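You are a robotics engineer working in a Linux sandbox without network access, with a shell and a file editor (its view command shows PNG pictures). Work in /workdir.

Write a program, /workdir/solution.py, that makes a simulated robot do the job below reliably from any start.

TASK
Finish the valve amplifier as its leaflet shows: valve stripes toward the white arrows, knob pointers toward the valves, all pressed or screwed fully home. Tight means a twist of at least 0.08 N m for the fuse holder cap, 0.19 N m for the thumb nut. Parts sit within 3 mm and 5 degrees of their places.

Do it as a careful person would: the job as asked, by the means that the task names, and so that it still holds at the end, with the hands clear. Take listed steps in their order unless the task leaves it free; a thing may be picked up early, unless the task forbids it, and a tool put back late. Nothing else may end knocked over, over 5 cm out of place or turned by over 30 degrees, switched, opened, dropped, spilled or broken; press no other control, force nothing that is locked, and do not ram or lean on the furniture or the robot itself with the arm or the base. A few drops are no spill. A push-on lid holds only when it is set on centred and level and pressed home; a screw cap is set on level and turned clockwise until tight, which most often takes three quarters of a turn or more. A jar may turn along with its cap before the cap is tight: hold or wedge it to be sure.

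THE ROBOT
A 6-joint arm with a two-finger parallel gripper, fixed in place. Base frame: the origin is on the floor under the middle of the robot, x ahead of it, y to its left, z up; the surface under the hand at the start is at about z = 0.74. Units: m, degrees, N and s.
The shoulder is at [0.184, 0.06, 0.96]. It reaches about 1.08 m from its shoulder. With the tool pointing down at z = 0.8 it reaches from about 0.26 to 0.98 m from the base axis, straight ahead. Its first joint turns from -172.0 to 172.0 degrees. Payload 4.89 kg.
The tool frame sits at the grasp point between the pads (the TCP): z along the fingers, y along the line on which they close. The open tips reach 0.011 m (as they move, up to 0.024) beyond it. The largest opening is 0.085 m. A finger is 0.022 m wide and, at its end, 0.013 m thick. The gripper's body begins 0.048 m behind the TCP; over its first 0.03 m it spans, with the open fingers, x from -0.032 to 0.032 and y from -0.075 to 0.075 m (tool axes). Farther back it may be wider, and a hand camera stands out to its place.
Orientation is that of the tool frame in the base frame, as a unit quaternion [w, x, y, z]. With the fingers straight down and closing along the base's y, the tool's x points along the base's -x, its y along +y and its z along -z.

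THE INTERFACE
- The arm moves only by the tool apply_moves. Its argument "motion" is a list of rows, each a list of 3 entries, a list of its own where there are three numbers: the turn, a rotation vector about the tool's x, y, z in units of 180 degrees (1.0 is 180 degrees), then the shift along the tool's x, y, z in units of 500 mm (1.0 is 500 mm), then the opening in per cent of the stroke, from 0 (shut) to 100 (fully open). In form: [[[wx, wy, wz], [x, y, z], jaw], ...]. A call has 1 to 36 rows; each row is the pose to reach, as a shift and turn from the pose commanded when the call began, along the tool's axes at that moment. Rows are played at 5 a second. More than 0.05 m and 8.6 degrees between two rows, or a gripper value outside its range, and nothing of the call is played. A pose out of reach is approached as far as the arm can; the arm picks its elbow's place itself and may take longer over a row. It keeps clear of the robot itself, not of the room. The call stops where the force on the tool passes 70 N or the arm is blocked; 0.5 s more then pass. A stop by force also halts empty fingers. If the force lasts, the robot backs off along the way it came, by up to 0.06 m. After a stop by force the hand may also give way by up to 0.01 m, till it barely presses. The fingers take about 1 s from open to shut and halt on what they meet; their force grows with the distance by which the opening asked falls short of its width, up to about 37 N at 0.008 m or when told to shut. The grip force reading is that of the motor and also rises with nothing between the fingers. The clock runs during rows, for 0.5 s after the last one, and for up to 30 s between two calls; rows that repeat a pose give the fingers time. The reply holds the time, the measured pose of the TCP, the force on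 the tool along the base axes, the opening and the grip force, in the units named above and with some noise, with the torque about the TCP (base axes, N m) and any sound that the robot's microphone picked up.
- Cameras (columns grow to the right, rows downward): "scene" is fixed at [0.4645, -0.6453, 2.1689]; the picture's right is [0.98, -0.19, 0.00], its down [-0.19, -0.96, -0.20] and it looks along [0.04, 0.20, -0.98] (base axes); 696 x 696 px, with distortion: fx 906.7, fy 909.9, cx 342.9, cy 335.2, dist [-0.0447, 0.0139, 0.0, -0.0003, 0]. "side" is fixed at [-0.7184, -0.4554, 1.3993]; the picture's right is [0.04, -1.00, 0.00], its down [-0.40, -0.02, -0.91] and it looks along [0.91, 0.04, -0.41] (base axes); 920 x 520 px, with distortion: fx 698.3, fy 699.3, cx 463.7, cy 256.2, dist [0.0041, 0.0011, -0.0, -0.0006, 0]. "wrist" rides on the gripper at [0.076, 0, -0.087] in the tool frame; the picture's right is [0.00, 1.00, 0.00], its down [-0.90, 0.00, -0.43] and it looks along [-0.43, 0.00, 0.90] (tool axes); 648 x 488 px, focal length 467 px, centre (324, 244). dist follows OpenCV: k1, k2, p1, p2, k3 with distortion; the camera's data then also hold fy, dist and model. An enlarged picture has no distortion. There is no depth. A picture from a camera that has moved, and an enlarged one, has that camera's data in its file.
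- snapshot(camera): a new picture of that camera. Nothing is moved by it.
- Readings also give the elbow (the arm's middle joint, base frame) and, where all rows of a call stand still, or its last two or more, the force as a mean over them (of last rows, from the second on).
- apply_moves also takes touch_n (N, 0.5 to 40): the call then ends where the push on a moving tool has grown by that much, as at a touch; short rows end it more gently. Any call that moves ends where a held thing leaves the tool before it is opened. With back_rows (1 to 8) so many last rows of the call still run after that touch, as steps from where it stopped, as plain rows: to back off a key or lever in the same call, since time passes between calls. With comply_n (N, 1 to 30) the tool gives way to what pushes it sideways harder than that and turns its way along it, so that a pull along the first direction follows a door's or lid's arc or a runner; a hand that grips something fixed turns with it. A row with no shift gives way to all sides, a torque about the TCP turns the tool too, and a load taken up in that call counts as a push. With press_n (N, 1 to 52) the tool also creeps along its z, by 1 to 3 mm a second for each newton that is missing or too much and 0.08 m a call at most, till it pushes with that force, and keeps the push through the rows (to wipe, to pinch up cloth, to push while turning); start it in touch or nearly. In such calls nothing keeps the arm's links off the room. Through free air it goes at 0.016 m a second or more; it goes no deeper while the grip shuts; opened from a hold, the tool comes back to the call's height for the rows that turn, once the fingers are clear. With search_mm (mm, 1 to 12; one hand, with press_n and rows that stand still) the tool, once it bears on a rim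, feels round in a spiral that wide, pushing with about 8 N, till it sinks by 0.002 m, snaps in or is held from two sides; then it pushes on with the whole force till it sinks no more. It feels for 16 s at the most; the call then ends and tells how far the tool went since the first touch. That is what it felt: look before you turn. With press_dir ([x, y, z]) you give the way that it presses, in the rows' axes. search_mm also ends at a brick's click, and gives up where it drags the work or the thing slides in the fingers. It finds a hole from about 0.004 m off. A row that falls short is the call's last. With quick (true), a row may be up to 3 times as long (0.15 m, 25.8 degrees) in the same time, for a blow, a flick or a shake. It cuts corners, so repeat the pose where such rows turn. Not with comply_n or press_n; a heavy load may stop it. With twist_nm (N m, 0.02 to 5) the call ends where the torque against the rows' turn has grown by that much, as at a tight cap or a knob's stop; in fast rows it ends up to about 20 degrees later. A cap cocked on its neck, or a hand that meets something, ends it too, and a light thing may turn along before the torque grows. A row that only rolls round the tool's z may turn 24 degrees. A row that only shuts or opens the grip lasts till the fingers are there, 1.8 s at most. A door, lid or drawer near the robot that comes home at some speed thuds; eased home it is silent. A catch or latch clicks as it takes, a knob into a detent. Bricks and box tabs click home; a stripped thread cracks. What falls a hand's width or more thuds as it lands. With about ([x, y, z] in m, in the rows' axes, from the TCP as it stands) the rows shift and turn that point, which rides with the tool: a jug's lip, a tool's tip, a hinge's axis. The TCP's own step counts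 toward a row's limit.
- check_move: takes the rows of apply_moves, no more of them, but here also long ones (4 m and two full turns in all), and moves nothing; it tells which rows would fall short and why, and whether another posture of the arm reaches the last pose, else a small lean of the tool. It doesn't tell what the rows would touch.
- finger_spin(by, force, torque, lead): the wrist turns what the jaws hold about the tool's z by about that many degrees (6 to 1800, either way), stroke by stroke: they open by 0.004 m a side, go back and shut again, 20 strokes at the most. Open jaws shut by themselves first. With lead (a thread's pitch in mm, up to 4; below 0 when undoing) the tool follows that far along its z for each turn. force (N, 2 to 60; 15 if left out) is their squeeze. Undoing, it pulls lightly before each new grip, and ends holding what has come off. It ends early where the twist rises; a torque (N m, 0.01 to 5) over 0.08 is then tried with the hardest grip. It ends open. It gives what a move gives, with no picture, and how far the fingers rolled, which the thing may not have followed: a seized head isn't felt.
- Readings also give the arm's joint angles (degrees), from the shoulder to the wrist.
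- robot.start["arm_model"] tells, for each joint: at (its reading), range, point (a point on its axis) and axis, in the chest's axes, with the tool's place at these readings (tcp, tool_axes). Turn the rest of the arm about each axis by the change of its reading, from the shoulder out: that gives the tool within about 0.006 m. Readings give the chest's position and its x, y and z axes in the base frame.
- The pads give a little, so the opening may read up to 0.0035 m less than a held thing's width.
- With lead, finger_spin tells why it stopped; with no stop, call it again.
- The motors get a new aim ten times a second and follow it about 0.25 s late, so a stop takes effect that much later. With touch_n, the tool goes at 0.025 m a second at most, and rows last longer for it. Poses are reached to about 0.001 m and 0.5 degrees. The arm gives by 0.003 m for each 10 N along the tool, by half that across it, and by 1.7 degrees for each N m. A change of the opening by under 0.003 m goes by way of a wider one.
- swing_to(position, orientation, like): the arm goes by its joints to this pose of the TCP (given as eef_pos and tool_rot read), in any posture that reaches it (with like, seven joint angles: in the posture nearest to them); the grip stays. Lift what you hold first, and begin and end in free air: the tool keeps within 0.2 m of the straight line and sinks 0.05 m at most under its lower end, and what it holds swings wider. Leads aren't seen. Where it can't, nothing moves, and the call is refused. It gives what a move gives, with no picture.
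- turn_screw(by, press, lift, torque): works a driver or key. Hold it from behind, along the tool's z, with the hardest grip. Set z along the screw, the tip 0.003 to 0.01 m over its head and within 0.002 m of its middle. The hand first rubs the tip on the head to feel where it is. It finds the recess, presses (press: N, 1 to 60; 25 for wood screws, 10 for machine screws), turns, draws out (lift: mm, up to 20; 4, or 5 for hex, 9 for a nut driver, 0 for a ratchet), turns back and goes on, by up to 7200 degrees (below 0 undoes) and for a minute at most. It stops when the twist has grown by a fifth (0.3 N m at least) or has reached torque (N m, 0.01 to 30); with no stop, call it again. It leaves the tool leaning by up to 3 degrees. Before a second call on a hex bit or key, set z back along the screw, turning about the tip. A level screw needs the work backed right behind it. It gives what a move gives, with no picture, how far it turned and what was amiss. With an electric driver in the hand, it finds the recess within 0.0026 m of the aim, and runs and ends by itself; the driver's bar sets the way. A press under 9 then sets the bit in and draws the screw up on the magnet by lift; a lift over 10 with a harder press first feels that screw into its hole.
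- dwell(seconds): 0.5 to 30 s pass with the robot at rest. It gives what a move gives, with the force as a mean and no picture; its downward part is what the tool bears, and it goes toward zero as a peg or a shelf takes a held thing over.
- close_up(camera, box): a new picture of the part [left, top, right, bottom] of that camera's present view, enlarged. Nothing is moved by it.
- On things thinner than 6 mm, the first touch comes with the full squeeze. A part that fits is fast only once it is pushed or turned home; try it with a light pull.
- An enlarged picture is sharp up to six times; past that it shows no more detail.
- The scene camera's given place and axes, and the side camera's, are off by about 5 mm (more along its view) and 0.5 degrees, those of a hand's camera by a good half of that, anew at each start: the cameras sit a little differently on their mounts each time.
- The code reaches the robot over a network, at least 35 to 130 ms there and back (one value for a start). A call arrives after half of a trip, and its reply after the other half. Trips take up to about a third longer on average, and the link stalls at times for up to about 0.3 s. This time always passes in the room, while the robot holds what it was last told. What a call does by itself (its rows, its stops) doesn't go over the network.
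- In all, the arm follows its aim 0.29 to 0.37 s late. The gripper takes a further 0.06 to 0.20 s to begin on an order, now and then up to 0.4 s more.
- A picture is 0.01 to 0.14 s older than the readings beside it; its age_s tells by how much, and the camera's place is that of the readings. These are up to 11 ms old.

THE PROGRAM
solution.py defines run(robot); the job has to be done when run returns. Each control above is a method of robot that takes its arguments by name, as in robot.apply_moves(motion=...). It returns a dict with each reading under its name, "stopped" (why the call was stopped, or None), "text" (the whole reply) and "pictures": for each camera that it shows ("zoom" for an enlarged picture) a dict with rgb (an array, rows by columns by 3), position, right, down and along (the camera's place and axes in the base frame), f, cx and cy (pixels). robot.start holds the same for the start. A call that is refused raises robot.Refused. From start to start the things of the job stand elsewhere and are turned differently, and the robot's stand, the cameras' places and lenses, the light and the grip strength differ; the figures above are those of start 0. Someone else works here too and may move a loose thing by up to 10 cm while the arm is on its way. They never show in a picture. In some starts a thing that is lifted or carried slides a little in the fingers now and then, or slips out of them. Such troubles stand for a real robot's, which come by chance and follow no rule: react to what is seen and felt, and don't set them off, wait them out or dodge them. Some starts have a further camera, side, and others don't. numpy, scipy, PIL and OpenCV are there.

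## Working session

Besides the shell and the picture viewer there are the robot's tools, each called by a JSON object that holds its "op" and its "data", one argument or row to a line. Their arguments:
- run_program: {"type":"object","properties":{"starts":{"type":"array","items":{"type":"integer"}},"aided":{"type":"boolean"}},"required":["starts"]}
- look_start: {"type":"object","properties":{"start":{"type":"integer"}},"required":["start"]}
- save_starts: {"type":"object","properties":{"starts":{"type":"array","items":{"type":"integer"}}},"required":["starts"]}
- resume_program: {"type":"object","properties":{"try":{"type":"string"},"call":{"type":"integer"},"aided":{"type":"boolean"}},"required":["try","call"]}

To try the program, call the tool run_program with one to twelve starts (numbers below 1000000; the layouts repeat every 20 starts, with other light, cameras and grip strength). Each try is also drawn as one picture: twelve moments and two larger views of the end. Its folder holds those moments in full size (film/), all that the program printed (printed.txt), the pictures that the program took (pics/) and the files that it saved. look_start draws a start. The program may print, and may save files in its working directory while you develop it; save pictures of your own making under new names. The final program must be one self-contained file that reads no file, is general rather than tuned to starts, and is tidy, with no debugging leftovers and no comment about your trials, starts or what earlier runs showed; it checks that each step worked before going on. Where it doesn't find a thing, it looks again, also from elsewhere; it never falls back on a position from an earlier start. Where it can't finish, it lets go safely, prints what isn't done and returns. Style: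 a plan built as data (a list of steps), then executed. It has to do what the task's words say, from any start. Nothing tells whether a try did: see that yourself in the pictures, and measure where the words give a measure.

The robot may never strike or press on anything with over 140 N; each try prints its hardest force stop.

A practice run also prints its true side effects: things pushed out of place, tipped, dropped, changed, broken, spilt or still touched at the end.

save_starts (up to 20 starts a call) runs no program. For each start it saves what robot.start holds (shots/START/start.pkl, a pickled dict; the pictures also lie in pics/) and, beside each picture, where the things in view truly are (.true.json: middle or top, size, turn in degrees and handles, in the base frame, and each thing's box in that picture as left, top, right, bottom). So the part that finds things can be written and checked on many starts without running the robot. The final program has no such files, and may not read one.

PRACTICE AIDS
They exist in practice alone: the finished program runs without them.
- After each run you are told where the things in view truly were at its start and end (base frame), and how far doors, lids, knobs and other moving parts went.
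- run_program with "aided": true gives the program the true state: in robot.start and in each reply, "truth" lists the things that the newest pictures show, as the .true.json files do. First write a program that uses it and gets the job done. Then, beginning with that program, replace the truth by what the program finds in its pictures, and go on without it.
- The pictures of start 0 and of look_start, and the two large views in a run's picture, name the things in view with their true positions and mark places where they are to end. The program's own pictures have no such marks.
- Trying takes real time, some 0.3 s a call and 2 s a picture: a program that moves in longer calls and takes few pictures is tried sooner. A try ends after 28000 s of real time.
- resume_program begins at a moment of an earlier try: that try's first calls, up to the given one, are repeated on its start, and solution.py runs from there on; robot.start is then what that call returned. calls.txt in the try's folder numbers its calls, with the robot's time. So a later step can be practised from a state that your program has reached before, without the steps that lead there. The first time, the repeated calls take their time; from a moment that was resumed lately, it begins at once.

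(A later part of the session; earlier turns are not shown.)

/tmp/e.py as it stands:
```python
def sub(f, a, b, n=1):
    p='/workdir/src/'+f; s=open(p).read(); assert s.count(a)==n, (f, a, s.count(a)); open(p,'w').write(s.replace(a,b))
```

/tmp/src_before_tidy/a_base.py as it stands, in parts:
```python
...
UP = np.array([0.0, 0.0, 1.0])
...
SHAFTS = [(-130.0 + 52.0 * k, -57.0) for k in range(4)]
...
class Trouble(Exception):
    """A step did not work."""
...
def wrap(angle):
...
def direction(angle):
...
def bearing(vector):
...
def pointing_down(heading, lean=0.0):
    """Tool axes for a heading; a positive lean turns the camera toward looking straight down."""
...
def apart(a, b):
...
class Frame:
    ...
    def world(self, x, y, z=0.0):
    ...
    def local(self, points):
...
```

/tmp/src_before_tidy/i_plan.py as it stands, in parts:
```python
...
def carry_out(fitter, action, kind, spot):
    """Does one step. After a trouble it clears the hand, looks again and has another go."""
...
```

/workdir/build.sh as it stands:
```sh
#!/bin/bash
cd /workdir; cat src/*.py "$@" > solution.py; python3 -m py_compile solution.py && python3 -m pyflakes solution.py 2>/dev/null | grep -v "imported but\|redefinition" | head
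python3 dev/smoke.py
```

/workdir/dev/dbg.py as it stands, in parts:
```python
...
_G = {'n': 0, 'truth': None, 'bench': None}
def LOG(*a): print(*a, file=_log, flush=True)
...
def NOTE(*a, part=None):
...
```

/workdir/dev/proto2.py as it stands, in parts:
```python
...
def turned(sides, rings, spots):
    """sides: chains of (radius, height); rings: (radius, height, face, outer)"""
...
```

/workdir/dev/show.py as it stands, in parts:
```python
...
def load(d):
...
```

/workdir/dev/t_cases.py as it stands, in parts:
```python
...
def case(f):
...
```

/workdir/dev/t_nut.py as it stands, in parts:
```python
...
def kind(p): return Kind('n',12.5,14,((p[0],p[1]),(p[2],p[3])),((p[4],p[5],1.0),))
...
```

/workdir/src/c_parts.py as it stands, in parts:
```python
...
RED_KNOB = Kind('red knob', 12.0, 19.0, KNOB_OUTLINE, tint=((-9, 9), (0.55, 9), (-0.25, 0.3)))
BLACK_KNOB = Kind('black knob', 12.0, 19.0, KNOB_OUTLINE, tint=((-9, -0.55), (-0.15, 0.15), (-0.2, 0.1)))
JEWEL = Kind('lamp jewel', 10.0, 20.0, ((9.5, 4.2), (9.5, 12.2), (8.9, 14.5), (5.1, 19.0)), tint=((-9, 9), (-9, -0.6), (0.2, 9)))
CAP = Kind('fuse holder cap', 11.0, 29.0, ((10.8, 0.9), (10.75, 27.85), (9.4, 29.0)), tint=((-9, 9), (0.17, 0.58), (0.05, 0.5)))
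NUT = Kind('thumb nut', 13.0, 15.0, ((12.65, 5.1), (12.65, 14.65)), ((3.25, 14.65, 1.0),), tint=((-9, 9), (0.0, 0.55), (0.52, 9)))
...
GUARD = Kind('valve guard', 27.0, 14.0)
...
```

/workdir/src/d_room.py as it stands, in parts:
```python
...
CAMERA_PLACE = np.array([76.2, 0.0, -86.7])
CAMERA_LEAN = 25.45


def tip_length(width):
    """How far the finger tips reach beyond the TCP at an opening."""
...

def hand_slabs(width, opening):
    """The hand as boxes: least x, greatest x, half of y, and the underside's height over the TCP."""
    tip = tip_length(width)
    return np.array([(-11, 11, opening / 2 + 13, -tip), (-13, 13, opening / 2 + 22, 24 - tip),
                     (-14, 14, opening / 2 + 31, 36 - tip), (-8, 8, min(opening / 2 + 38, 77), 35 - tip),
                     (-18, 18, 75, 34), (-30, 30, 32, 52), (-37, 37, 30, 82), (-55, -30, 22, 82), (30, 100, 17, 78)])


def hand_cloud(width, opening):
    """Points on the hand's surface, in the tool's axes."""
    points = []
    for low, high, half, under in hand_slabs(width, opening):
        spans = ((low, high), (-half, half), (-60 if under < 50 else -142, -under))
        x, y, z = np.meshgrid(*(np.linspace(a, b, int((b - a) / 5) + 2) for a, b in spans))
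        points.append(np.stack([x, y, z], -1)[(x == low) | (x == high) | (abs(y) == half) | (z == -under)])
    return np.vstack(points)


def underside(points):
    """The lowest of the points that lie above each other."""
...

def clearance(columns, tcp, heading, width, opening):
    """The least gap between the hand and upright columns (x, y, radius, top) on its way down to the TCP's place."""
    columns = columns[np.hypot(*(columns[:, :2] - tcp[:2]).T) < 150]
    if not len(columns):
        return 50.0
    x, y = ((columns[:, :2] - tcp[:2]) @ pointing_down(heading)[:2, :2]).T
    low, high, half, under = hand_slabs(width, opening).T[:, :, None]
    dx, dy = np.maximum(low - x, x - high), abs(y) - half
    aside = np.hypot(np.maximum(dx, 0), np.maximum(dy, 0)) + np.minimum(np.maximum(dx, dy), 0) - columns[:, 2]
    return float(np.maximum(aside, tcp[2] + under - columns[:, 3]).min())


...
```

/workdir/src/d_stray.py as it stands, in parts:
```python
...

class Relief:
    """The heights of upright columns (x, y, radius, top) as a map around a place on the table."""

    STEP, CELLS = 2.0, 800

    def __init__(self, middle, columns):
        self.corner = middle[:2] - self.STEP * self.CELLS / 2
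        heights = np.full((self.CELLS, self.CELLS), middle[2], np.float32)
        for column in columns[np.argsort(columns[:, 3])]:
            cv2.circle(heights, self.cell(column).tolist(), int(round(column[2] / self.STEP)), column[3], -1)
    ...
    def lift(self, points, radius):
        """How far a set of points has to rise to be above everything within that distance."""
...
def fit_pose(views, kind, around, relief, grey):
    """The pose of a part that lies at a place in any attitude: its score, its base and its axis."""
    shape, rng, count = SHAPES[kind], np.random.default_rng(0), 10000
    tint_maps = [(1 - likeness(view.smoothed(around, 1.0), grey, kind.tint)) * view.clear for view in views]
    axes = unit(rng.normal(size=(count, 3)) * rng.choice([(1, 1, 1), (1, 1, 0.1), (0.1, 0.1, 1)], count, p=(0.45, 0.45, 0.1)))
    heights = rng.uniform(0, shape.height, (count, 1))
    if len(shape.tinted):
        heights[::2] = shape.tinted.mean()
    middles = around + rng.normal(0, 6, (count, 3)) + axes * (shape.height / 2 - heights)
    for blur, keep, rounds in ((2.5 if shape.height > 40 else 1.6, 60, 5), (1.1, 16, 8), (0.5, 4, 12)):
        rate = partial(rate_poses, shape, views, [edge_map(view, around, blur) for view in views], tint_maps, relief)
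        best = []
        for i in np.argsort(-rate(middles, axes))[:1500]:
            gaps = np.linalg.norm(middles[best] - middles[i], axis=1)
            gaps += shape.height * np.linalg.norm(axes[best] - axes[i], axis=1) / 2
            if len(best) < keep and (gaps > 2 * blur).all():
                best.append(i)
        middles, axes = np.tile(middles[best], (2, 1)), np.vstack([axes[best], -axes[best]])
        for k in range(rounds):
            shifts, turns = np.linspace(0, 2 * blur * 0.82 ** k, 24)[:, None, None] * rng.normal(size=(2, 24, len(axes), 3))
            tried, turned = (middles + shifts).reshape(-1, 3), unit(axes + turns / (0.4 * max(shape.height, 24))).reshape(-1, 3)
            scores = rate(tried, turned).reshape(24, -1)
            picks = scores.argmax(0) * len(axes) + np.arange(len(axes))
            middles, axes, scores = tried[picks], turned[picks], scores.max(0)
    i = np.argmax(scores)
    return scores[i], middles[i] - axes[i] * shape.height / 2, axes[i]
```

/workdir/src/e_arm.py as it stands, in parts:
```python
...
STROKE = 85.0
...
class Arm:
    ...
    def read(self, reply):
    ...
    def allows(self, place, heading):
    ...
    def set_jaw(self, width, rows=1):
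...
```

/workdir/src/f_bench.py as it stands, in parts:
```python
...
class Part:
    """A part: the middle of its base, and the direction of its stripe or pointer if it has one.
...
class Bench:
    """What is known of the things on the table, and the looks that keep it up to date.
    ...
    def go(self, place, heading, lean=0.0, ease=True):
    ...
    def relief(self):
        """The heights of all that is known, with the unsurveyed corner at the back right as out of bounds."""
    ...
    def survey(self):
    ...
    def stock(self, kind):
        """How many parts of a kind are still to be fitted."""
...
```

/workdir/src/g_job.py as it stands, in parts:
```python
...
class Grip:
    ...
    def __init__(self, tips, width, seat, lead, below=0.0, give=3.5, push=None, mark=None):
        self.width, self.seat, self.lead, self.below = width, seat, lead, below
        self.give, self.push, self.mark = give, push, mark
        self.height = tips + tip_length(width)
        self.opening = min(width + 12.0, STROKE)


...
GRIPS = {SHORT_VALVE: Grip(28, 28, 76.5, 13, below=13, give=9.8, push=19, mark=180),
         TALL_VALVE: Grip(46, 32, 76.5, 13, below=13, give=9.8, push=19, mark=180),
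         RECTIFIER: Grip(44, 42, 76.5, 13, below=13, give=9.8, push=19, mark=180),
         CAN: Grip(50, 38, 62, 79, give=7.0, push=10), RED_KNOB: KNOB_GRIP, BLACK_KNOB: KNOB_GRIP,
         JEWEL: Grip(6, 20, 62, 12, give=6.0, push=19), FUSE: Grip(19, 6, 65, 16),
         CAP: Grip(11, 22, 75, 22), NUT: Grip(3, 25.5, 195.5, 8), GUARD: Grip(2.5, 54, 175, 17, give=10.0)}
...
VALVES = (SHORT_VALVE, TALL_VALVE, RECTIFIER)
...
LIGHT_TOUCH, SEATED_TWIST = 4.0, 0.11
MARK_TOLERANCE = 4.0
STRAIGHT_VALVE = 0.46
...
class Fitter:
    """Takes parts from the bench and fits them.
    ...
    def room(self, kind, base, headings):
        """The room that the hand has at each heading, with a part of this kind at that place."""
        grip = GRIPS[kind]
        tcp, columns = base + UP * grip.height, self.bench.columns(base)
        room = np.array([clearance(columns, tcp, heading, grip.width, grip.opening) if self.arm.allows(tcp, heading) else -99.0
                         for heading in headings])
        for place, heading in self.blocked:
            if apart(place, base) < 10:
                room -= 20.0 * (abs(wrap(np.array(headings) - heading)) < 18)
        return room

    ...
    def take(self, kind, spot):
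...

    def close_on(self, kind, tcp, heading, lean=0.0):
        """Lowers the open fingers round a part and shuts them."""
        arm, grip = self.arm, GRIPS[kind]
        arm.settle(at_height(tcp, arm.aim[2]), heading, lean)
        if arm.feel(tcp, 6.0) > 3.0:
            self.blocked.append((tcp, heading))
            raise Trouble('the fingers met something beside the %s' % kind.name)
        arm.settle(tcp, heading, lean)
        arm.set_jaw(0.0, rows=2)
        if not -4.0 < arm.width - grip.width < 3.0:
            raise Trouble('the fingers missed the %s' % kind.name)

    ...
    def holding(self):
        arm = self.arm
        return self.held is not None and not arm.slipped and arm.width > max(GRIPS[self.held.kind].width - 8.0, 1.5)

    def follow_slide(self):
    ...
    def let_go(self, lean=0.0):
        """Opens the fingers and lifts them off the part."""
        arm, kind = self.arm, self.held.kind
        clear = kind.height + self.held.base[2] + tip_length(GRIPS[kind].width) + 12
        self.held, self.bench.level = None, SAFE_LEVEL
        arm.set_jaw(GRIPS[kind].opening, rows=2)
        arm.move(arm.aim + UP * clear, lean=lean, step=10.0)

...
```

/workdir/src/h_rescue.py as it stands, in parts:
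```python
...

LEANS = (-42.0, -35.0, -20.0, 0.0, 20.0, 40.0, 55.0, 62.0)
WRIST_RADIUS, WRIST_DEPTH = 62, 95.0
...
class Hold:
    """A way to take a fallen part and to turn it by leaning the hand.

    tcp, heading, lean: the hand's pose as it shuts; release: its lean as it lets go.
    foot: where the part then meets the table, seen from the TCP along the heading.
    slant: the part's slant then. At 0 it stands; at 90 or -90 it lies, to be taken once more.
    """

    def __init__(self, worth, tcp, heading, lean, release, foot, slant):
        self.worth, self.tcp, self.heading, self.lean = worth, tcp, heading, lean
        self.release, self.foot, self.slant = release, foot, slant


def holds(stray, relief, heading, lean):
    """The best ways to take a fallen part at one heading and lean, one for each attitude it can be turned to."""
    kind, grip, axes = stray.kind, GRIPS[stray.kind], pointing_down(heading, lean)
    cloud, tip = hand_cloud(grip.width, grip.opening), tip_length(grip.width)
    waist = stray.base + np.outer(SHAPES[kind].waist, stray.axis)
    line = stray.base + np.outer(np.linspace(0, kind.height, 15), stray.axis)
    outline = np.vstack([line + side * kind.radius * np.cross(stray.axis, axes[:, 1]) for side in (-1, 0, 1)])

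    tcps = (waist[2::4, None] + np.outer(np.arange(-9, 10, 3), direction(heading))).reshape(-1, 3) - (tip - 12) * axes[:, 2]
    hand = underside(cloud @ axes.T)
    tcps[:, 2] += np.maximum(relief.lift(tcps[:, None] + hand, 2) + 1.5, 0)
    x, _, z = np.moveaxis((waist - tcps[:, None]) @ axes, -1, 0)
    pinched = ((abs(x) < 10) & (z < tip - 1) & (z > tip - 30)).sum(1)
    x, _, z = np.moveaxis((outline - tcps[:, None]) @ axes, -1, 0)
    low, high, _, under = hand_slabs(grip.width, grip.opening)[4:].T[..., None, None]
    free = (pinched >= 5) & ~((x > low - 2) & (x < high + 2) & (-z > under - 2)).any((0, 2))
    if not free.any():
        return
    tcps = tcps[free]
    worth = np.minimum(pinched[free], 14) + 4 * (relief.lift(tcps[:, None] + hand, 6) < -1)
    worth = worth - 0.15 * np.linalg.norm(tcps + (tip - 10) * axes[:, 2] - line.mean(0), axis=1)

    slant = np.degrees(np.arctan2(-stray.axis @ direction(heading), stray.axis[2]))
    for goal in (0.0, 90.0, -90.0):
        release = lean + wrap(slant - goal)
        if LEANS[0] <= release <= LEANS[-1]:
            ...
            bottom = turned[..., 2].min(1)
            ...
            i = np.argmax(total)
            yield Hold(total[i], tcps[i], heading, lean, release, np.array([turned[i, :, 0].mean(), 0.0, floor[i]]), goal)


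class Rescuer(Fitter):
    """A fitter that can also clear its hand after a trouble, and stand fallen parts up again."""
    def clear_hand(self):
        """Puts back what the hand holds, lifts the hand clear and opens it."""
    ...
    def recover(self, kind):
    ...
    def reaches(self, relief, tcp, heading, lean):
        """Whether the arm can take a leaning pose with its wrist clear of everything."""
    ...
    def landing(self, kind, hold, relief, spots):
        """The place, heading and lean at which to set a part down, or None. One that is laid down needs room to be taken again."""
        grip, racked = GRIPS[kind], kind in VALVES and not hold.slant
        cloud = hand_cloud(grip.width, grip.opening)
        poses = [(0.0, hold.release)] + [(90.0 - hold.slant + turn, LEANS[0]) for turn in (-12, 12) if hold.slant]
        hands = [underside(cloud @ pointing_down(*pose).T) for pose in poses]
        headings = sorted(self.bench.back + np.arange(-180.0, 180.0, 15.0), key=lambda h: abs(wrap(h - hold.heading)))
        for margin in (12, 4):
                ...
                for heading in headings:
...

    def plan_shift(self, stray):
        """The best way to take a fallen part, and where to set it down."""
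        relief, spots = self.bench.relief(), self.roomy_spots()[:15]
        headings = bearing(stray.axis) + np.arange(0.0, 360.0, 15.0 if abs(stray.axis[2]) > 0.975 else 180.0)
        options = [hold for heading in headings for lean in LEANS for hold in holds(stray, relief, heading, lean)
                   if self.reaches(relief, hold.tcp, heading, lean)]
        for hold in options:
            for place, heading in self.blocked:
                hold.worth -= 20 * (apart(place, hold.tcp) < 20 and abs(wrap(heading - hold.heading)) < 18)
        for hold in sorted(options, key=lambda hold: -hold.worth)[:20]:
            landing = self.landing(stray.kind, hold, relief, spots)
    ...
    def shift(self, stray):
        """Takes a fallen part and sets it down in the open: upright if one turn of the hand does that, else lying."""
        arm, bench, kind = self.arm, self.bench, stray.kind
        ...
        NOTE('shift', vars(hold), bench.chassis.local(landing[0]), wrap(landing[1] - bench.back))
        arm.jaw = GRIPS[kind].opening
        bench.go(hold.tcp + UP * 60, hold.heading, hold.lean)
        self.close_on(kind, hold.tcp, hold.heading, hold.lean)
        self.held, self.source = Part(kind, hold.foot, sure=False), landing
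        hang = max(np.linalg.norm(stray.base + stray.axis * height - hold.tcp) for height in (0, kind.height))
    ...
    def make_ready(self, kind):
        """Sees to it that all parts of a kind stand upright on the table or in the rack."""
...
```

```bash
cd /workdir && cat runs/026_start119/printed.txt | cut -c1-200 | head -8; cat > /tmp/p.py <<'EOF'
exec(open('/tmp/e.py').read())
sub('h_rescue.py', '''    tcp, heading, lean: the hand's pose as it shuts; release: its lean as it lets go.
    foot: where the part then meets the table, seen from the TCP along the heading.
    slant: the part's slant then. At 0 it stands; at 90 or -90 it lies, to be taken once more.
    """

    def __init__(self, worth, tcp, heading, lean, release, foot, slant):
        self.worth, self.tcp, self.heading, self.lean = worth, tcp, heading, lean
        self.release, self.foot, self.slant = release, foot, slant
''', '''    tcp, heading, lean: the hand's pose as it shuts; width: the part's width between the fingers.
    release: the hand's lean as it lets go; foot: where the part then meets the table, seen from the TCP along the heading.
    retake: if the part is left lying, the turn to the heading at which it is to be taken once more.
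    """

    def __init__(self, worth, tcp, heading, lean, width, release, foot, retake):
        self.worth, self.tcp, self.heading, self.lean, self.width = worth, tcp, heading, lean, width
        self.release, self.foot, self.retake = release, foot, retake
''')
sub('h_rescue.py', '''    kind, grip, axes = stray.kind, GRIPS[stray.kind], pointing_down(heading, lean)
    cloud, tip = hand_cloud(grip.width, grip.opening), tip_length(grip.width)
''', '''    kind, grip, axes = stray.kind, GRIPS[stray.kind], pointing_down(heading, lean)
    cloud, tip = hand_cloud(grip.width), tip_length(grip.width)
''')
sub('h_rescue.py', "hand_slabs(grip.width, grip.opening)[4:]", "hand_slabs(grip.width)[4:]")
sub('h_rescue.py', "    for goal in (0.0, 90.0, -90.0):\n", "    for goal, retake in ((0.0, None), (90.0, 0.0), (-90.0, 180.0)):\n")
sub('h_rescue.py', '''            yield Hold(total[i], tcps[i], heading, lean, release, np.array([turned[i, :, 0].mean(), 0.0, floor[i]]), goal)
''', '''            foot = np.array([turned[i, :, 0].mean(), 0.0, floor[i]])
            yield Hold(total[i], tcps[i], heading, lean, grip.width, release, foot, retake)


def extent(stray, way):
    """A part's size along a direction."""
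    along = min(abs(stray.axis @ way), 1.0)
    return along * stray.kind.height + np.sqrt(1 - along ** 2) * 2 * stray.kind.radius


def plucks(stray, relief, heading, lean):
    """The best way at one heading and lean to lift a small part out of a tight spot as it lies, by its ends if need be."""
    axes, middle = pointing_down(heading, lean), stray.base + stray.axis * stray.kind.height / 2
    width, along = extent(stray, axes[:, 1]), abs(stray.axis @ axes[:, 1])
    hand, tip = underside(hand_cloud(width) @ axes.T), tip_length(width)
    tcps = middle + np.outer(np.arange(-12, 13, 2), direction(heading)) - (tip - 8) * axes[:, 2]
    tcps[:, 2] += np.maximum(relief.lift(tcps[:, None] + hand, 2) + 1.5, 0)
    x, _, z = ((middle - tcps) @ axes).T
    depth = np.minimum(11 - abs(x), tip - z)
    worth = depth.clip(0, 6) + 4 * (relief.lift(tcps[:, None] + hand, 6) < -1) - 30 * along * (1 - along) - 0.06 * abs(lean) - 12
    i = np.argmax(worth - 99 * (depth < 2))
    if depth[i] >= 2:
        floor = min(middle[2] - extent(stray, UP) / 2 - tcps[i, 2], hand[:, 2].min() - 1.0)
        foot = np.array([(middle - tcps[i]) @ direction(heading), 0.0, floor])
        retake = bearing(-stray.axis) - heading if abs(stray.axis[2]) < 0.7 else None
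        yield Hold(worth[i], tcps[i], heading, lean, width, lean, foot, retake)
''')
sub('h_rescue.py', '''        grip, racked = GRIPS[kind], kind in VALVES and not hold.slant
        cloud = hand_cloud(grip.width, grip.opening)
        poses = [(0.0, hold.release)] + [(90.0 - hold.slant + turn, LEANS[0]) for turn in (-12, 12) if hold.slant]
        hands = [underside(cloud @ pointing_down(*pose).T) for pose in poses]
''', '''        racked = kind in VALVES and hold.retake is None
        poses = [(0.0, hold.release)] + [(hold.retake + turn, LEANS[0]) for turn in (-12, 12) if hold.retake is not None]
        hands = [underside(hand_cloud(hold.width) @ pointing_down(*pose).T) for pose in poses]
''')
sub('h_rescue.py', '''        headings = bearing(stray.axis) + np.arange(0.0, 360.0, 15.0 if abs(stray.axis[2]) > 0.975 else 180.0)
        options = [hold for heading in headings for lean in LEANS for hold in holds(stray, relief, heading, lean)
                   if self.reaches(relief, hold.tcp, heading, lean)]
''', '''        ways = [(holds, 15.0 if abs(stray.axis[2]) > 0.975 else 180.0)] + [(plucks, 15.0)] * (stray.kind.height < SMALL_PART)
        options = [hold for way, step in ways for heading in bearing(stray.axis) + np.arange(0.0, 360.0, step) for lean in LEANS
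                   for hold in way(stray, relief, heading, lean) if self.reaches(relief, hold.tcp, heading, lean)]
''')
sub('h_rescue.py', "key=lambda hold: -hold.worth)[:20]:", "key=lambda hold: -hold.worth)[:30]:")
sub('h_rescue.py', '''        arm.jaw = GRIPS[kind].opening
        bench.go(hold.tcp + UP * 60, hold.heading, hold.lean)
        self.close_on(kind, hold.tcp, hold.heading, hold.lean)
''', '''        arm.jaw = hold.width + FINGER_PLAY
        bench.go(hold.tcp + UP * 60, hold.heading, hold.lean)
        self.close_on(kind, hold.tcp, hold.heading, hold.lean, (min(GRIPS[kind].width, kind.height), hold.width))
''')
sub('h_rescue.py', '"""Takes a fallen part and sets it down in the open: upright if one turn of the hand does that, else lying."""', '"""Takes a fallen part and sets it down in the open, upright if one turn of the hand does that."""')
sub('d_stray.py', "(2.5 if shape.height > 40 else 1.6, 60, 5)", "(1.6 if kind.height < SMALL_PART else 2.5, 60, 5)")
sub('d_stray.py', "class Relief:\n", "SMALL_PART = 40.0\n\n\nclass Relief:\n")
sub('d_room.py', "CAMERA_LEAN = 25.45\n", "CAMERA_LEAN = 25.45\nFINGER_PLAY = 12.0\n")
sub('d_room.py', '''def hand_slabs(width, opening):
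    """The hand as boxes: least x, greatest x, half of y, and the underside's height over the TCP."""
    tip = tip_length(width)
''', '''def hand_slabs(width):
    """The hand, opened for a part of that width, as boxes: least x, greatest x, half of y, and height over the TCP."""
    tip, opening = tip_length(width), width + FINGER_PLAY
''')
sub('d_room.py', "def hand_cloud(width, opening):", "def hand_cloud(width):")
sub('d_room.py', "hand_slabs(width, opening)", "hand_slabs(width)", 2)
sub('d_room.py', "def clearance(columns, tcp, heading, width, opening):", "def clearance(columns, tcp, heading, width):")
sub('g_job.py', "        self.opening = min(width + 12.0, STROKE)\n", "        self.opening = width + FINGER_PLAY\n")
sub('g_job.py', '''        room = np.array([clearance(columns, tcp, heading, grip.width, grip.opening) if self.arm.allows(tcp, heading) else -99.0
                         for heading in headings])
''', '''        room = np.array([clearance(columns, tcp, h, grip.width) if self.arm.allows(tcp, h) else -99.0 for h in headings])
''')
sub('g_job.py', '''    def close_on(self, kind, tcp, heading, lean=0.0):
        """Lowers the open fingers round a part and shuts them."""
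        arm, grip = self.arm, GRIPS[kind]
''', '''    def close_on(self, kind, tcp, heading, lean=0.0, widths=None):
        """Lowers the open fingers round a part and shuts them. `widths` are the least and most that it may measure."""
        arm, (least, most) = self.arm, widths or [GRIPS[kind].width] * 2
''')
sub('g_job.py', "        if not -4.0 < arm.width - grip.width < 3.0:\n", "        if not least - 4.0 < arm.width < most + 3.0:\n")
sub('g_job.py', '''        arm = self.arm
        return self.held is not None and not arm.slipped and arm.width > max(GRIPS[self.held.kind].width - 8.0, 1.5)
''', '''        if self.held is None or self.arm.slipped:
            return False
        return self.arm.width > max(min(GRIPS[self.held.kind].width, self.held.kind.height) - 8.0, 1.5)
''')
sub('g_job.py', "        arm.set_jaw(GRIPS[kind].opening, rows=2)\n", "        arm.set_jaw(max(GRIPS[kind].opening, arm.width + 8.0), rows=2)\n")
sub('g_job.py', "MARK_TOLERANCE = 4.0", "MARK_TOLERANCE = 3.3")
EOF
python3 /tmp/p.py; grep -n "opening" src/*.py | cut -c1-160
cat > dev/t_plan.py <<'EOF'
from t_cases import *
class R: pass
def plan(item):
    name,v=item; c,b,views,kind=case('/tmp/cases/%s.pkl'%name); _,match,base,axis,err,_,mid,tilt=v
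    if match<1.0 or (tilt<14 and b.chassis.local(base)[2]<3): return None
    if kind in VALVES and tilt<14: return None
    r=R(); r.start=pickle.load(open('/workdir/shots/%d/start.pkl'%(int(name.split('_')[0][-2:])%20),'rb'))
    f=Rescuer(r); b.arm=f.arm; f.bench=b; t0=time.process_time()
    try:
        hold,(spot,heading,lean)=f.plan_shift(Part(kind,base,axis=axis))
        return '%s %s %s tilt %d | %s worth %.1f lean %d -> %d w %.0f retake %s foot %s %.1fs'%(name,kind.name[:9],mid,tilt,'PLUCK' if hold.release==hold.lean and (tilt>30) else 'hold',hold.worth,hold.lean,hold.release,hold.width,None if hold.retake is None else int(wrap(hold.retake)),hold.foot,time.process_time()-t0)
    except Trouble: return '%s %s %s tilt %d NONE'%(name,kind.name[:9],mid,tilt)
if __name__=='__main__':
    import multiprocessing as mp
    for l in mp.get_context('spawn').Pool(2).map(plan,list(pickle.load(open('/tmp/res_%s.pkl'%sys.argv[1],'rb')).items()),1):
        if l: print(l)
EOF
cd dev;  export OMP_NUM_THREADS=1 OPENBLAS_NUM_THREADS=1 MALLOC_TRIM_THRESHOLD_=4000000000 MALLOC_MMAP_THRESHOLD_=1000000000; time timeout 570 python3 t_plan.py v1 > /tmp/plan1.txt; wc -l /tmp/plan1.txt; grep "PLUCK\|NONE" /tmp/plan1.txt; grep hold /tmp/plan1.txt | awk '{for(i=1;i<=NF;i++) if($i=="worth") printf "%s ", $(i+1)}'
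```

```text
shield can: the shield can is not where it was seen
shield can: the shield can is not where it was seen
shield can: the shield can is not where it was seen
shield can: the shield can is not where it was seen
shield can: the shield can is not where it was seen
shield can: the shield can is not where it was seen
Stopped: the shield can could not be fitted
Not done: the shield can on valve 2
src/d_room.py:11:    """How far the finger tips reach beyond the TCP at an opening."""
src/d_room.py:17:    tip, opening = tip_length(width), width + FINGER_PLAY
src/d_room.py:18:    return np.array([(-11, 11, opening / 2 + 13, -tip), (-13, 13, opening / 2 + 22, 24 - tip),
src/d_room.py:19:                     (-14, 14, opening / 2 + 31, 36 - tip), (-8, 8, min(opening / 2 + 38, 77), 35 - tip),
src/g_job.py:20:        self.opening = width + FINGER_PLAY
src/g_job.py:146:        part.sure, arm.jaw = False, GRIPS[kind].opening
src/g_job.py:196:        arm.jaw = grip.opening
src/g_job.py:296:        arm.set_jaw(max(GRIPS[kind].opening, arm.width + 8.0), rows=2)
src/g_job.py:386:        arm.set_jaw(GRIPS[kind].opening)
src/g_job.py:392:        arm.jaw = grip.opening
src/g_job.py:480:        arm.jaw = grip.opening
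60 /tmp/plan1.txt
028127_149 thumb nut [152.8  35.2  70.6] tilt 177 NONE
028127_177 thumb nut [152.6  34.8  70. ] tilt 177 NONE
028127_205 thumb nut [152.9  34.7  70.1] tilt 178 NONE
205_753 thumb nut [206.7 -28.4  11.7] tilt 90 | PLUCK worth -3.2 lean -20 -> -20 w 15 retake -90 foot [  7.7   0.  -29.7] 1.2s
205_796 thumb nut [206.6 -28.5  11.7] tilt 90 | PLUCK worth -3.2 lean -20 -> -20 w 15 retake -90 foot [  7.7   0.  -29.7] 1.2s
61_094 red knob [  72.4 -123.4   11.7] tilt 90 | PLUCK worth -4.2 lean -20 -> -20 w 25 retake -75 foot [  7.5   0.  -28.3] 1.3s
61_098 black kno [ 30.2 -21.7  73.3] tilt 91 NONE
61_102 lamp jewe [209.2 -51.9   9.5] tilt 130 | PLUCK worth -8.8 lean 0 -> 0 w 28 retake -60 foot [  4.   0. -30.] 1.1s
62_065 thumb nut [-31.1  46.5  68.8] tilt 0 NONE
63_108 red knob [ 96.5 -73.8  73.7] tilt 91 | PLUCK worth -6.0 lean 0 -> 0 w 19 retake -90 foot [ -4.    0.  -28.6] 1.2s
64_111 lamp jewe [190.7 -44.5   8.7] tilt 155 NONE
66_080 red knob [ 118.3 -107.2   11.4] tilt 85 NONE
66_088 red knob [118.5 -38.6  73.4] tilt 91 | PLUCK worth -11.0 lean -20 -> -20 w 25 retake -105 foot [ -0.5   0.  -33.8] 1.3s
70_090 black kno [161.8  83.2  71.3] tilt 5 NONE
70_098 lamp jewe [118.8  22.4  71.3] tilt 152 NONE
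74_114 lamp jewe [139.8  15.   71.3] tilt 1 NONE
4.7 4.7 14.8 30.5 29.5 15.7 15.7 4.9 24.6 5.2 24.9 30.4 5.2 26.0 30.5 14.8 14.8 25.1 4.8 27.0 5.2 26.9 13.4 24.9 4.8 30.4 12.1 25.0 30.4 31.7 32.9 6.0 13.3 16.1 23.7 30.5 27.1 30.8 4.6 33.5 29.4 6.1 1.7 17.8 
real	1m8.564s
user	1m41.239s
sys	0m24.469s
```

```bash
cd /workdir && cat > /tmp/p.py <<'EOF'
exec(open('/tmp/e.py').read())
sub('h_rescue.py', "LEANS = (-42.0, -35.0, -20.0, 0.0, 20.0, 40.0, 55.0, 62.0)", "LEANS = (-42.0, -35.0, -20.0, -10.0, 0.0, 10.0, 20.0, 40.0, 55.0, 62.0)")
EOF
python3 /tmp/p.py; cd dev;  export OMP_NUM_THREADS=1 OPENBLAS_NUM_THREADS=1 MALLOC_TRIM_THRESHOLD_=4000000000 MALLOC_MMAP_THRESHOLD_=1000000000; timeout 570 python3 t_plan.py v1 > /tmp/plan1.txt; grep "PLUCK\|NONE" /tmp/plan1.txt | cut -c1-120; cd ..
cat > dev/x_wall.py <<'EOF'

def FORCE(kind): return False
_locate = Bench.locate
def locate(self, kind, around):
    match, part = _locate(self, kind, around)
    for t in _G['truth'] or ():
        c = 1000 * np.array(t['centre'])
        if apart(c, around) < 30 and t['name'].split()[-1] == kind.name.split()[-1]: LOG('    truth', t['name'], self.chassis.local(c), 'tilt', t['tilt'], '| middle', self.chassis.local(part.base + part.axis * kind.height / 2))
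    return match, part
Bench.locate = locate
def spill(f, kind, spot, rng):
    arm, bench = f.arm, f.bench
    f.take(kind, SHAFTS[0])
    if rng.random() < 0.7: x, y, heading, z = rng.uniform(194, 210), rng.uniform(-80, 90), bench.chassis.yaw + 180, 150
    else: x, y, heading, z = rng.uniform(-100, 150), rng.uniform(-122, -108), bench.back, 125
    if not arm.allows(bench.chassis.world(x, y, z), heading): heading, z = heading + 180, 150
    lean = -rng.uniform(15, 35) if abs(wrap(heading - bench.chassis.yaw)) > 10 and abs(wrap(heading - bench.back)) < 170 else rng.uniform(15, 35)
    place = bench.chassis.world(x, y, z) - 20 * pointing_down(heading, lean)[:, 2] * [1, 1, 0]
    bench.go(place, heading, lean)
    f.held = None
    arm.set_jaw(GRIPS[kind].opening, rows=4)
    LOG('DROP', kind.name, 'at', bench.chassis.local(arm.place))
def ready(f, kind, spot):
    if sum(p.kind is kind and p.sure for p in f.bench.parts) < f.bench.stock(kind): raise Trouble('not ready')
def run(robot):
    rng = np.random.default_rng(int(1e4 * abs(robot.start['eef_pos'][0] + robot.start['eef_pos'][1])) + 5)
    f = Rescuer(robot); f.bench.survey(); out = []; lost = set()
    carry_out(f, Fitter.lay_on, GUARD, (0.0, 0.0))
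    for kind in (NUT, NUT, [JEWEL, CAP, RED_KNOB, BLACK_KNOB][rng.integers(4)], NUT, NUT, [JEWEL, CAP, RED_KNOB, BLACK_KNOB][rng.integers(4)]):
        if kind in lost: continue
        try:
            carry_out(f, lambda f, k, s: spill(f, k, s, rng), kind, None)
            for attempt in range(3):
                try:
                    f.recover(kind); f.make_ready(kind); ready(f, kind, None); out.append(kind.name + ' ok'); break
                except Trouble as e: NOTE('!!', e)
            else: out.append(kind.name + ' FAILED'); lost.add(kind); f.clear_hand()
        except Exception as e:
            LOG(traceback.format_exc()); out.append('%s CRASH' % kind.name); lost.add(kind)
            try: f.clear_hand()
            except Exception: LOG(traceback.format_exc())
    f.clear_hand(); print(out); LOG('RESULT', out)
_run = run
def run(robot):
    try: _run(robot)
    except Exception as e: LOG(traceback.format_exc()); print('failed', repr(e))
EOF
python3 - <<'EOF'
import sys; sys.path.insert(0,'/workdir/dev')
from fallen import *
for lean in (-30,30): print(lean, pointing_down(0,lean)[:,2])
EOF
./build.sh dev/dbg.py dev/x_wall.py
```

```text
028127_149 thumb nut [152.8  35.2  70.6] tilt 177 NONE
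028127_177 thumb nut [152.6  34.8  70. ] tilt 177 NONE
028127_205 thumb nut [152.9  34.7  70.1] tilt 178 NONE
205_753 thumb nut [206.7 -28.4  11.7] tilt 90 | PLUCK worth -3.2 lean -20 -> -20 w 15 retake -90 foot [  7.7   0.  -29.7
205_796 thumb nut [206.6 -28.5  11.7] tilt 90 | PLUCK worth -3.2 lean -20 -> -20 w 15 retake -90 foot [  7.7   0.  -29.7
61_094 red knob [  72.4 -123.4   11.7] tilt 90 | PLUCK worth -4.2 lean -20 -> -20 w 25 retake -75 foot [  7.5   0.  -28.
61_098 black kno [ 30.2 -21.7  73.3] tilt 91 NONE
61_102 lamp jewe [209.2 -51.9   9.5] tilt 130 | PLUCK worth -8.5 lean -10 -> -10 w 28 retake -75 foot [  2.8   0.  -31.6
62_065 thumb nut [-31.1  46.5  68.8] tilt 0 NONE
63_108 red knob [ 96.5 -73.8  73.7] tilt 91 | PLUCK worth -6.0 lean 0 -> 0 w 19 retake -90 foot [ -4.    0.  -28.6] 2.2s
64_111 lamp jewe [190.7 -44.5   8.7] tilt 155 NONE
66_080 red knob [ 118.3 -107.2   11.4] tilt 85 NONE
66_088 red knob [118.5 -38.6  73.4] tilt 91 | PLUCK worth -11.0 lean 10 -> 10 w 28 retake 60 foot [  3.2   0.  -27.9] 1.
70_090 black kno [161.8  83.2  71.3] tilt 5 NONE
70_098 lamp jewe [118.8  22.4  71.3] tilt 152 NONE
74_114 lamp jewe [139.8  15.   71.3] tilt 1 NONE
-30 [ 0.5  0.  -0.9]
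30 [-0.5  0.  -0.9]
smoke ok
```

{"op": "run_program", "data": {
  "starts": [300,301,303,305,308,312],
  "aided": true
}}

```text
start 300: the program ran to its end; ended at 2002 s after 771 calls; force stops 0; side effects: none; picture: runs/032_start300/film.png
truly, at the start (base frame, m): amplifier chassis middle [0.527, -0.407, 0.841], turned -147.0 degrees; fuse middle [0.571, -0.081, 0.76], turned -133.0 degrees; valve guard middle [0.802, -0.134, 0.747], turned -41.0 degrees; short preamp valve middle [0.608, -0.117, 0.785], turned -118.0 degrees; valve shield can middle [0.42, -0.634, 0.782], turned -123.0 degrees; short preamp valve middle [0.69, -0.194, 0.785], turned -153.0 degrees; valve shield can middle [0.386, -0.705, 0.782], turned -139.0 degrees; tall power valve middle [0.649, -0.155, 0.796], turned -158.0 degrees; tall power valve middle [0.771, -0.271, 0.796], turned -123.0 degrees; bulbous rectifier valve middle [0.73, -0.232, 0.802], turned -103.0 degrees; pointer knob middle [0.305, -0.351, 0.749], turned -106.0 degrees; pointer knob middle [0.233, -0.644, 0.749], turned -138.0 degrees; pointer knob middle [0.232, -0.424, 0.749], turned -108.0 degrees; pointer knob middle [0.201, -0.57, 0.749], turned -71.0 degrees; lamp jewel middle [0.288, -0.406, 0.75], turned -127.0 degrees; fuse holder cap middle [0.292, -0.609, 0.755], turned -100.0 degrees
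truly, at the end (base frame, m): amplifier chassis middle [0.527, -0.407, 0.841], turned -147.0 degrees; fuse middle [0.571, -0.081, 0.76], turned -133.0 degrees; valve guard middle [0.524, -0.403, 0.922], turned 33.0 degrees; short preamp valve middle [0.608, -0.117, 0.785], turned -118.0 degrees; valve shield can middle [0.42, -0.634, 0.782], turned -123.0 degrees; short preamp valve middle [0.69, -0.194, 0.785], turned -153.0 degrees; valve shield can middle [0.386, -0.705, 0.782], turned -139.0 degrees; tall power valve middle [0.649, -0.155, 0.796], turned -158.0 degrees; tall power valve middle [0.771, -0.271, 0.796], turned -123.0 degrees; bulbous rectifier valve middle [0.73, -0.232, 0.802], turned -103.0 degrees; pointer knob middle [0.305, -0.351, 0.749], turned -106.0 degrees; pointer knob middle [0.233, -0.644, 0.749], turned -138.0 degrees; pointer knob middle [0.239, -0.49, 0.749], turned -72.0 degrees; pointer knob middle [0.201, -0.57, 0.749], turned -71.0 degrees; lamp jewel middle [0.394, -0.554, 0.75], turned -99.0 degrees; fuse holder cap middle [0.292, -0.609, 0.755], turned -100.0 degrees
black knob: there is no room to take the black knob
black knob: there is no room to take the black knob
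black knob: there is no room to take the black knob
black knob: there is no room to take the black knob
black knob: there is no room to take the black knob
black knob: there is no room to take the black knob
['thumb nut ok', 'thumb nut ok', 'lamp jewel FAILED', 'thumb nut ok', 'thumb nut ok', 'black knob CRASH']

start 301: the program ran to its end; ended at 1208 s after 483 calls; force stops 0; side effects: none; picture: runs/032_start301/film.png
truly, at the start (base frame, m): amplifier chassis middle [0.479, -0.37, 0.841], turned -128.0 degrees; fuse middle [0.565, -0.114, 0.76], turned -133.0 degrees; valve guard middle [0.808, -0.141, 0.747], turned -49.0 degrees; short preamp valve middle [0.603, -0.15, 0.785], turned -118.0 degrees; valve shield can middle [0.43, -0.686, 0.782], turned -146.0 degrees; short preamp valve middle [0.685, -0.226, 0.785], turned -153.0 degrees; valve shield can middle [0.364, -0.621, 0.782], turned -132.0 degrees; tall power valve middle [0.644, -0.188, 0.796], turned -158.0 degrees; tall power valve middle [0.767, -0.302, 0.796], turned -123.0 degrees; bulbous rectifier valve middle [0.726, -0.264, 0.802], turned -103.0 degrees; pointer knob middle [0.221, -0.425, 0.749], turned -105.0 degrees; pointer knob middle [0.157, -0.521, 0.749], turned -167.0 degrees; pointer knob middle [0.267, -0.531, 0.749], turned -114.0 degrees; pointer knob middle [0.201, -0.488, 0.749], turned -127.0 degrees; lamp jewel middle [0.304, -0.561, 0.75], turned -153.0 degrees; fuse holder cap middle [0.233, -0.629, 0.755], turned -144.0 degrees
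truly, at the end (base frame, m): amplifier chassis middle [0.479, -0.37, 0.841], turned -128.0 degrees; fuse middle [0.565, -0.114, 0.76], turned -133.0 degrees; valve guard middle [0.475, -0.366, 0.922], turned -128.0 degrees; short preamp valve middle [0.603, -0.15, 0.785], turned -118.0 degrees; valve shield can middle [0.43, -0.686, 0.782], turned -146.0 degrees; short preamp valve middle [0.685, -0.226, 0.785], turned -153.0 degrees; valve shield can middle [0.364, -0.621, 0.782], turned -132.0 degrees; tall power valve middle [0.644, -0.188, 0.796], turned -158.0 degrees; tall power valve middle [0.767, -0.302, 0.796], turned -123.0 degrees; bulbous rectifier valve middle [0.726, -0.264, 0.802], turned -103.0 degrees; pointer knob middle [0.111, -0.576, 0.749], turned 96.0 degrees; pointer knob middle [0.157, -0.521, 0.749], turned -167.0 degrees; pointer knob middle [0.267, -0.531, 0.749], turned -114.0 degrees; pointer knob middle [0.201, -0.488, 0.749], turned -127.0 degrees; lamp jewel middle [0.304, -0.561, 0.75], turned -153.0 degrees; fuse holder cap middle [0.215, -0.619, 0.755], turned -160.0 degrees
thumb nut: the thumb nut is not where it was seen
red knob: there is no room to take the red knob
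red knob: there is no room to take the red knob
red knob: there is no room to take the red knob
red knob: there is no room to take the red knob
red knob: there is no room to take the red knob
red knob: there is no room to take the red knob
['thumb nut ok', 'thumb nut FAILED', 'red knob CRASH', 'fuse holder cap ok']

start 303: the program ran to its end; ended at 736 s after 259 calls; force stops 0; side effects: none; picture: runs/032_start303/film.png
truly, at the start (base frame, m): amplifier chassis middle [0.539, -0.305, 0.841], turned -97.0 degrees; fuse middle [0.48, -0.045, 0.76], turned -93.0 degrees; valve guard middle [0.549, 0.069, 0.747], turned -4.0 degrees; short preamp valve middle [0.532, -0.048, 0.785], turned -78.0 degrees; valve shield can middle [0.58, -0.644, 0.782], turned -94.0 degrees; short preamp valve middle [0.644, -0.054, 0.785], turned -113.0 degrees; valve shield can middle [0.694, -0.551, 0.782], turned -117.0 degrees; tall power valve middle [0.588, -0.051, 0.796], turned -118.0 degrees; tall power valve middle [0.756, -0.059, 0.796], turned -83.0 degrees; bulbous rectifier valve middle [0.7, -0.056, 0.802], turned -63.0 degrees; pointer knob middle [0.521, -0.631, 0.749], turned -57.0 degrees; pointer knob middle [0.394, -0.524, 0.749], turned -93.0 degrees; pointer knob middle [0.44, -0.591, 0.749], turned -103.0 degrees; pointer knob middle [0.414, -0.659, 0.749], turned -52.0 degrees; lamp jewel middle [0.507, -0.566, 0.75], turned -63.0 degrees; fuse holder cap middle [0.521, -0.688, 0.755], turned -109.0 degrees
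truly, at the end (base frame, m): amplifier chassis middle [0.539, -0.305, 0.841], turned -97.0 degrees; fuse middle [0.48, -0.045, 0.76], turned -93.0 degrees; valve guard middle [0.535, -0.304, 0.922], turned -97.0 degrees; short preamp valve middle [0.532, -0.048, 0.785], turned -78.0 degrees; valve shield can middle [0.58, -0.644, 0.782], turned -94.0 degrees; short preamp valve middle [0.644, -0.054, 0.785], turned -113.0 degrees; valve shield can middle [0.694, -0.551, 0.782], turned -117.0 degrees; tall power valve middle [0.588, -0.051, 0.796], turned -118.0 degrees; tall power valve middle [0.756, -0.059, 0.796], turned -83.0 degrees; bulbous rectifier valve middle [0.7, -0.056, 0.802], turned -63.0 degrees; pointer knob middle [0.521, -0.631, 0.749], turned -57.0 degrees; pointer knob middle [0.394, -0.524, 0.749], turned -93.0 degrees; pointer knob middle [0.44, -0.591, 0.749], turned -103.0 degrees; pointer knob middle [0.414, -0.659, 0.749], turned -52.0 degrees; lamp jewel middle [0.507, -0.566, 0.75], turned -63.0 degrees; fuse holder cap middle [0.494, -0.68, 0.755], turned -126.0 degrees
['thumb nut FAILED', 'fuse holder cap ok', 'fuse holder cap ok']

start 305: the program ran to its end; ended at 994 s after 453 calls; force stops 0; side effects: none; picture: runs/032_start305/film.png
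truly, at the start (base frame, m): amplifier chassis middle [0.487, -0.402, 0.841], turned -127.0 degrees; fuse middle [0.59, -0.12, 0.76], turned -132.0 degrees; valve guard middle [0.793, -0.143, 0.747], turned -49.0 degrees; short preamp valve middle [0.629, -0.154, 0.785], turned -117.0 degrees; valve shield can middle [0.505, -0.616, 0.782], turned -122.0 degrees; short preamp valve middle [0.712, -0.229, 0.785], turned -152.0 degrees; valve shield can middle [0.403, -0.738, 0.782], turned -143.0 degrees; tall power valve middle [0.67, -0.191, 0.796], turned -157.0 degrees; tall power valve middle [0.796, -0.303, 0.796], turned -122.0 degrees; bulbous rectifier valve middle [0.754, -0.266, 0.802], turned -102.0 degrees; pointer knob middle [0.211, -0.471, 0.749], turned -100.0 degrees; pointer knob middle [0.151, -0.526, 0.749], turned -177.0 degrees; pointer knob middle [0.266, -0.497, 0.749], turned -126.0 degrees; pointer knob middle [0.181, -0.58, 0.749], turned -89.0 degrees; lamp jewel middle [0.394, -0.624, 0.75], turned -144.0 degrees; fuse holder cap middle [0.265, -0.602, 0.755], turned -146.0 degrees
truly, at the end (base frame, m): amplifier chassis middle [0.487, -0.402, 0.841], turned -127.0 degrees; fuse middle [0.59, -0.12, 0.76], turned -132.0 degrees; valve guard middle [0.482, -0.398, 0.922], turned -127.0 degrees; short preamp valve middle [0.629, -0.154, 0.785], turned -117.0 degrees; valve shield can middle [0.505, -0.616, 0.782], turned -122.0 degrees; short preamp valve middle [0.712, -0.229, 0.785], turned -152.0 degrees; valve shield can middle [0.403, -0.738, 0.782], turned -143.0 degrees; tall power valve middle [0.67, -0.191, 0.796], turned -157.0 degrees; tall power valve middle [0.796, -0.303, 0.796], turned -122.0 degrees; bulbous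 rectifier valve middle [0.754, -0.266, 0.802], turned -102.0 degrees; pointer knob middle [0.163, -0.493, 0.749], turned -167.0 degrees; pointer knob middle [0.152, -0.525, 0.749], turned -82.0 degrees; pointer knob middle [0.266, -0.497, 0.749], turned -126.0 degrees; pointer knob middle [0.332, -0.628, 0.749], turned -22.0 degrees; lamp jewel middle [0.394, -0.624, 0.75], turned -144.0 degrees; fuse holder cap middle [0.265, -0.602, 0.755], turned -146.0 degrees
black knob: there is no room to take the black knob
black knob: there is no room to take the black knob
black knob: there is no room to take the black knob
black knob: there is no room to take the black knob
black knob: there is no room to take the black knob
black knob: there is no room to take the black knob
red knob: there is no room to take the red knob
red knob: there is no room to take the red knob
red knob: there is no room to take the red knob
red knob: there is no room to take the red knob
red knob: there is no room to take the red knob
red knob: the red knob is not where it was seen
['thumb nut FAILED', 'black knob CRASH', 'red knob CRASH']

start 308: the program ran to its end; ended at 1602 s after 623 calls; force stops 0; side effects: none; picture: runs/032_start308/film.png
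truly, at the start (base frame, m): amplifier chassis middle [0.463, -0.331, 0.841], turned -141.0 degrees; fuse middle [0.618, -0.128, 0.76], turned -136.0 degrees; valve guard middle [0.767, -0.101, 0.747], turned -51.0 degrees; short preamp valve middle [0.654, -0.166, 0.785], turned -121.0 degrees; valve shield can middle [0.392, -0.643, 0.782], turned -127.0 degrees; short preamp valve middle [0.731, -0.247, 0.785], turned -156.0 degrees; valve shield can middle [0.333, -0.692, 0.782], turned -162.0 degrees; tall power valve middle [0.693, -0.206, 0.796], turned -161.0 degrees; tall power valve middle [0.808, -0.328, 0.796], turned -126.0 degrees; bulbous rectifier valve middle [0.77, -0.288, 0.802], turned -106.0 degrees; pointer knob middle [0.253, -0.465, 0.749], turned -107.0 degrees; pointer knob middle [0.202, -0.612, 0.749], turned -174.0 degrees; pointer knob middle [0.35, -0.59, 0.749], turned -125.0 degrees; pointer knob middle [0.175, -0.538, 0.749], turned -75.0 degrees; lamp jewel middle [0.299, -0.479, 0.75], turned -140.0 degrees; fuse holder cap middle [0.28, -0.666, 0.755], turned -115.0 degrees
truly, at the end (base frame, m): amplifier chassis middle [0.463, -0.331, 0.841], turned -141.0 degrees; fuse middle [0.618, -0.128, 0.76], turned -136.0 degrees; valve guard middle [0.461, -0.326, 0.922], turned -141.0 degrees; short preamp valve middle [0.654, -0.166, 0.785], turned -121.0 degrees; valve shield can middle [0.392, -0.643, 0.782], turned -127.0 degrees; short preamp valve middle [0.731, -0.247, 0.785], turned -156.0 degrees; valve shield can middle [0.333, -0.692, 0.782], turned -162.0 degrees; tall power valve middle [0.693, -0.206, 0.796], turned -161.0 degrees; tall power valve middle [0.808, -0.328, 0.796], turned -126.0 degrees; bulbous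 rectifier valve middle [0.77, -0.288, 0.802], turned -106.0 degrees; pointer knob middle [0.253, -0.465, 0.749], turned -107.0 degrees; pointer knob middle [0.202, -0.612, 0.749], turned -174.0 degrees; pointer knob middle [0.352, -0.594, 0.749], turned -125.0 degrees; pointer knob middle [0.173, -0.538, 0.749], turned 115.0 degrees; lamp jewel middle [0.287, -0.637, 0.75], turned -178.0 degrees; fuse holder cap middle [0.269, -0.552, 0.755], turned 105.0 degrees
red knob: there is no room to take the red knob
red knob: there is no room to take the red knob
red knob: there is no room to take the red knob
red knob: there is no room to take the red knob
red knob: there is no room to take the red knob
red knob: there is no room to take the red knob
['thumb nut ok', 'thumb nut ok', 'red knob CRASH', 'thumb nut ok', 'thumb nut FAILED', 'fuse holder cap ok']

start 312: the program ran to its end; ended at 1444 s after 545 calls; force stops 0; side effects: none; picture: runs/032_start312/film.png
truly, at the start (base frame, m): amplifier chassis middle [0.522, -0.406, 0.841], turned -150.0 degrees; fuse middle [0.567, -0.101, 0.76], turned -129.0 degrees; valve guard middle [0.83, -0.18, 0.747], turned -42.0 degrees; short preamp valve middle [0.608, -0.134, 0.785], turned -114.0 degrees; valve shield can middle [0.411, -0.662, 0.782], turned -127.0 degrees; short preamp valve middle [0.694, -0.205, 0.785], turned -149.0 degrees; valve shield can middle [0.218, -0.661, 0.782], turned -128.0 degrees; tall power valve middle [0.651, -0.17, 0.796], turned -154.0 degrees; tall power valve middle [0.781, -0.276, 0.796], turned -119.0 degrees; bulbous rectifier valve middle [0.738, -0.24, 0.802], turned -99.0 degrees; pointer knob middle [0.194, -0.463, 0.749], turned -134.0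 degrees; pointer knob middle [0.174, -0.52, 0.749], turned -146.0 degrees; pointer knob middle [0.276, -0.384, 0.749], turned -130.0 degrees; pointer knob middle [0.262, -0.509, 0.749], turned -85.0 degrees; lamp jewel middle [0.288, -0.587, 0.75], turned -109.0 degrees; fuse holder cap middle [0.2, -0.604, 0.755], turned -121.0 degrees
truly, at the end (base frame, m): amplifier chassis middle [0.522, -0.406, 0.841], turned -150.0 degrees; fuse middle [0.567, -0.101, 0.76], turned -129.0 degrees; valve guard middle [0.52, -0.401, 0.922], turned 30.0 degrees; short preamp valve middle [0.608, -0.134, 0.785], turned -114.0 degrees; valve shield can middle [0.411, -0.662, 0.782], turned -127.0 degrees; short preamp valve middle [0.694, -0.205, 0.785], turned -149.0 degrees; valve shield can middle [0.218, -0.661, 0.782], turned -128.0 degrees; tall power valve middle [0.651, -0.17, 0.796], turned -154.0 degrees; tall power valve middle [0.781, -0.276, 0.796], turned -119.0 degrees; bulbous rectifier valve middle [0.738, -0.24, 0.802], turned -99.0 degrees; pointer knob middle [0.194, -0.463, 0.749], turned -134.0 degrees; pointer knob middle [0.174, -0.52, 0.749], turned -146.0 degrees; pointer knob middle [0.276, -0.384, 0.749], turned -130.0 degrees; pointer knob middle [0.262, -0.509, 0.749], turned -85.0 degrees; lamp jewel middle [0.294, -0.575, 0.75], turned -80.0 degrees; fuse holder cap middle [0.235, -0.421, 0.755], turned 150.0 degrees
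['thumb nut ok', 'thumb nut ok', 'fuse holder cap ok', 'thumb nut ok', 'thumb nut ok', 'lamp jewel ok']
```

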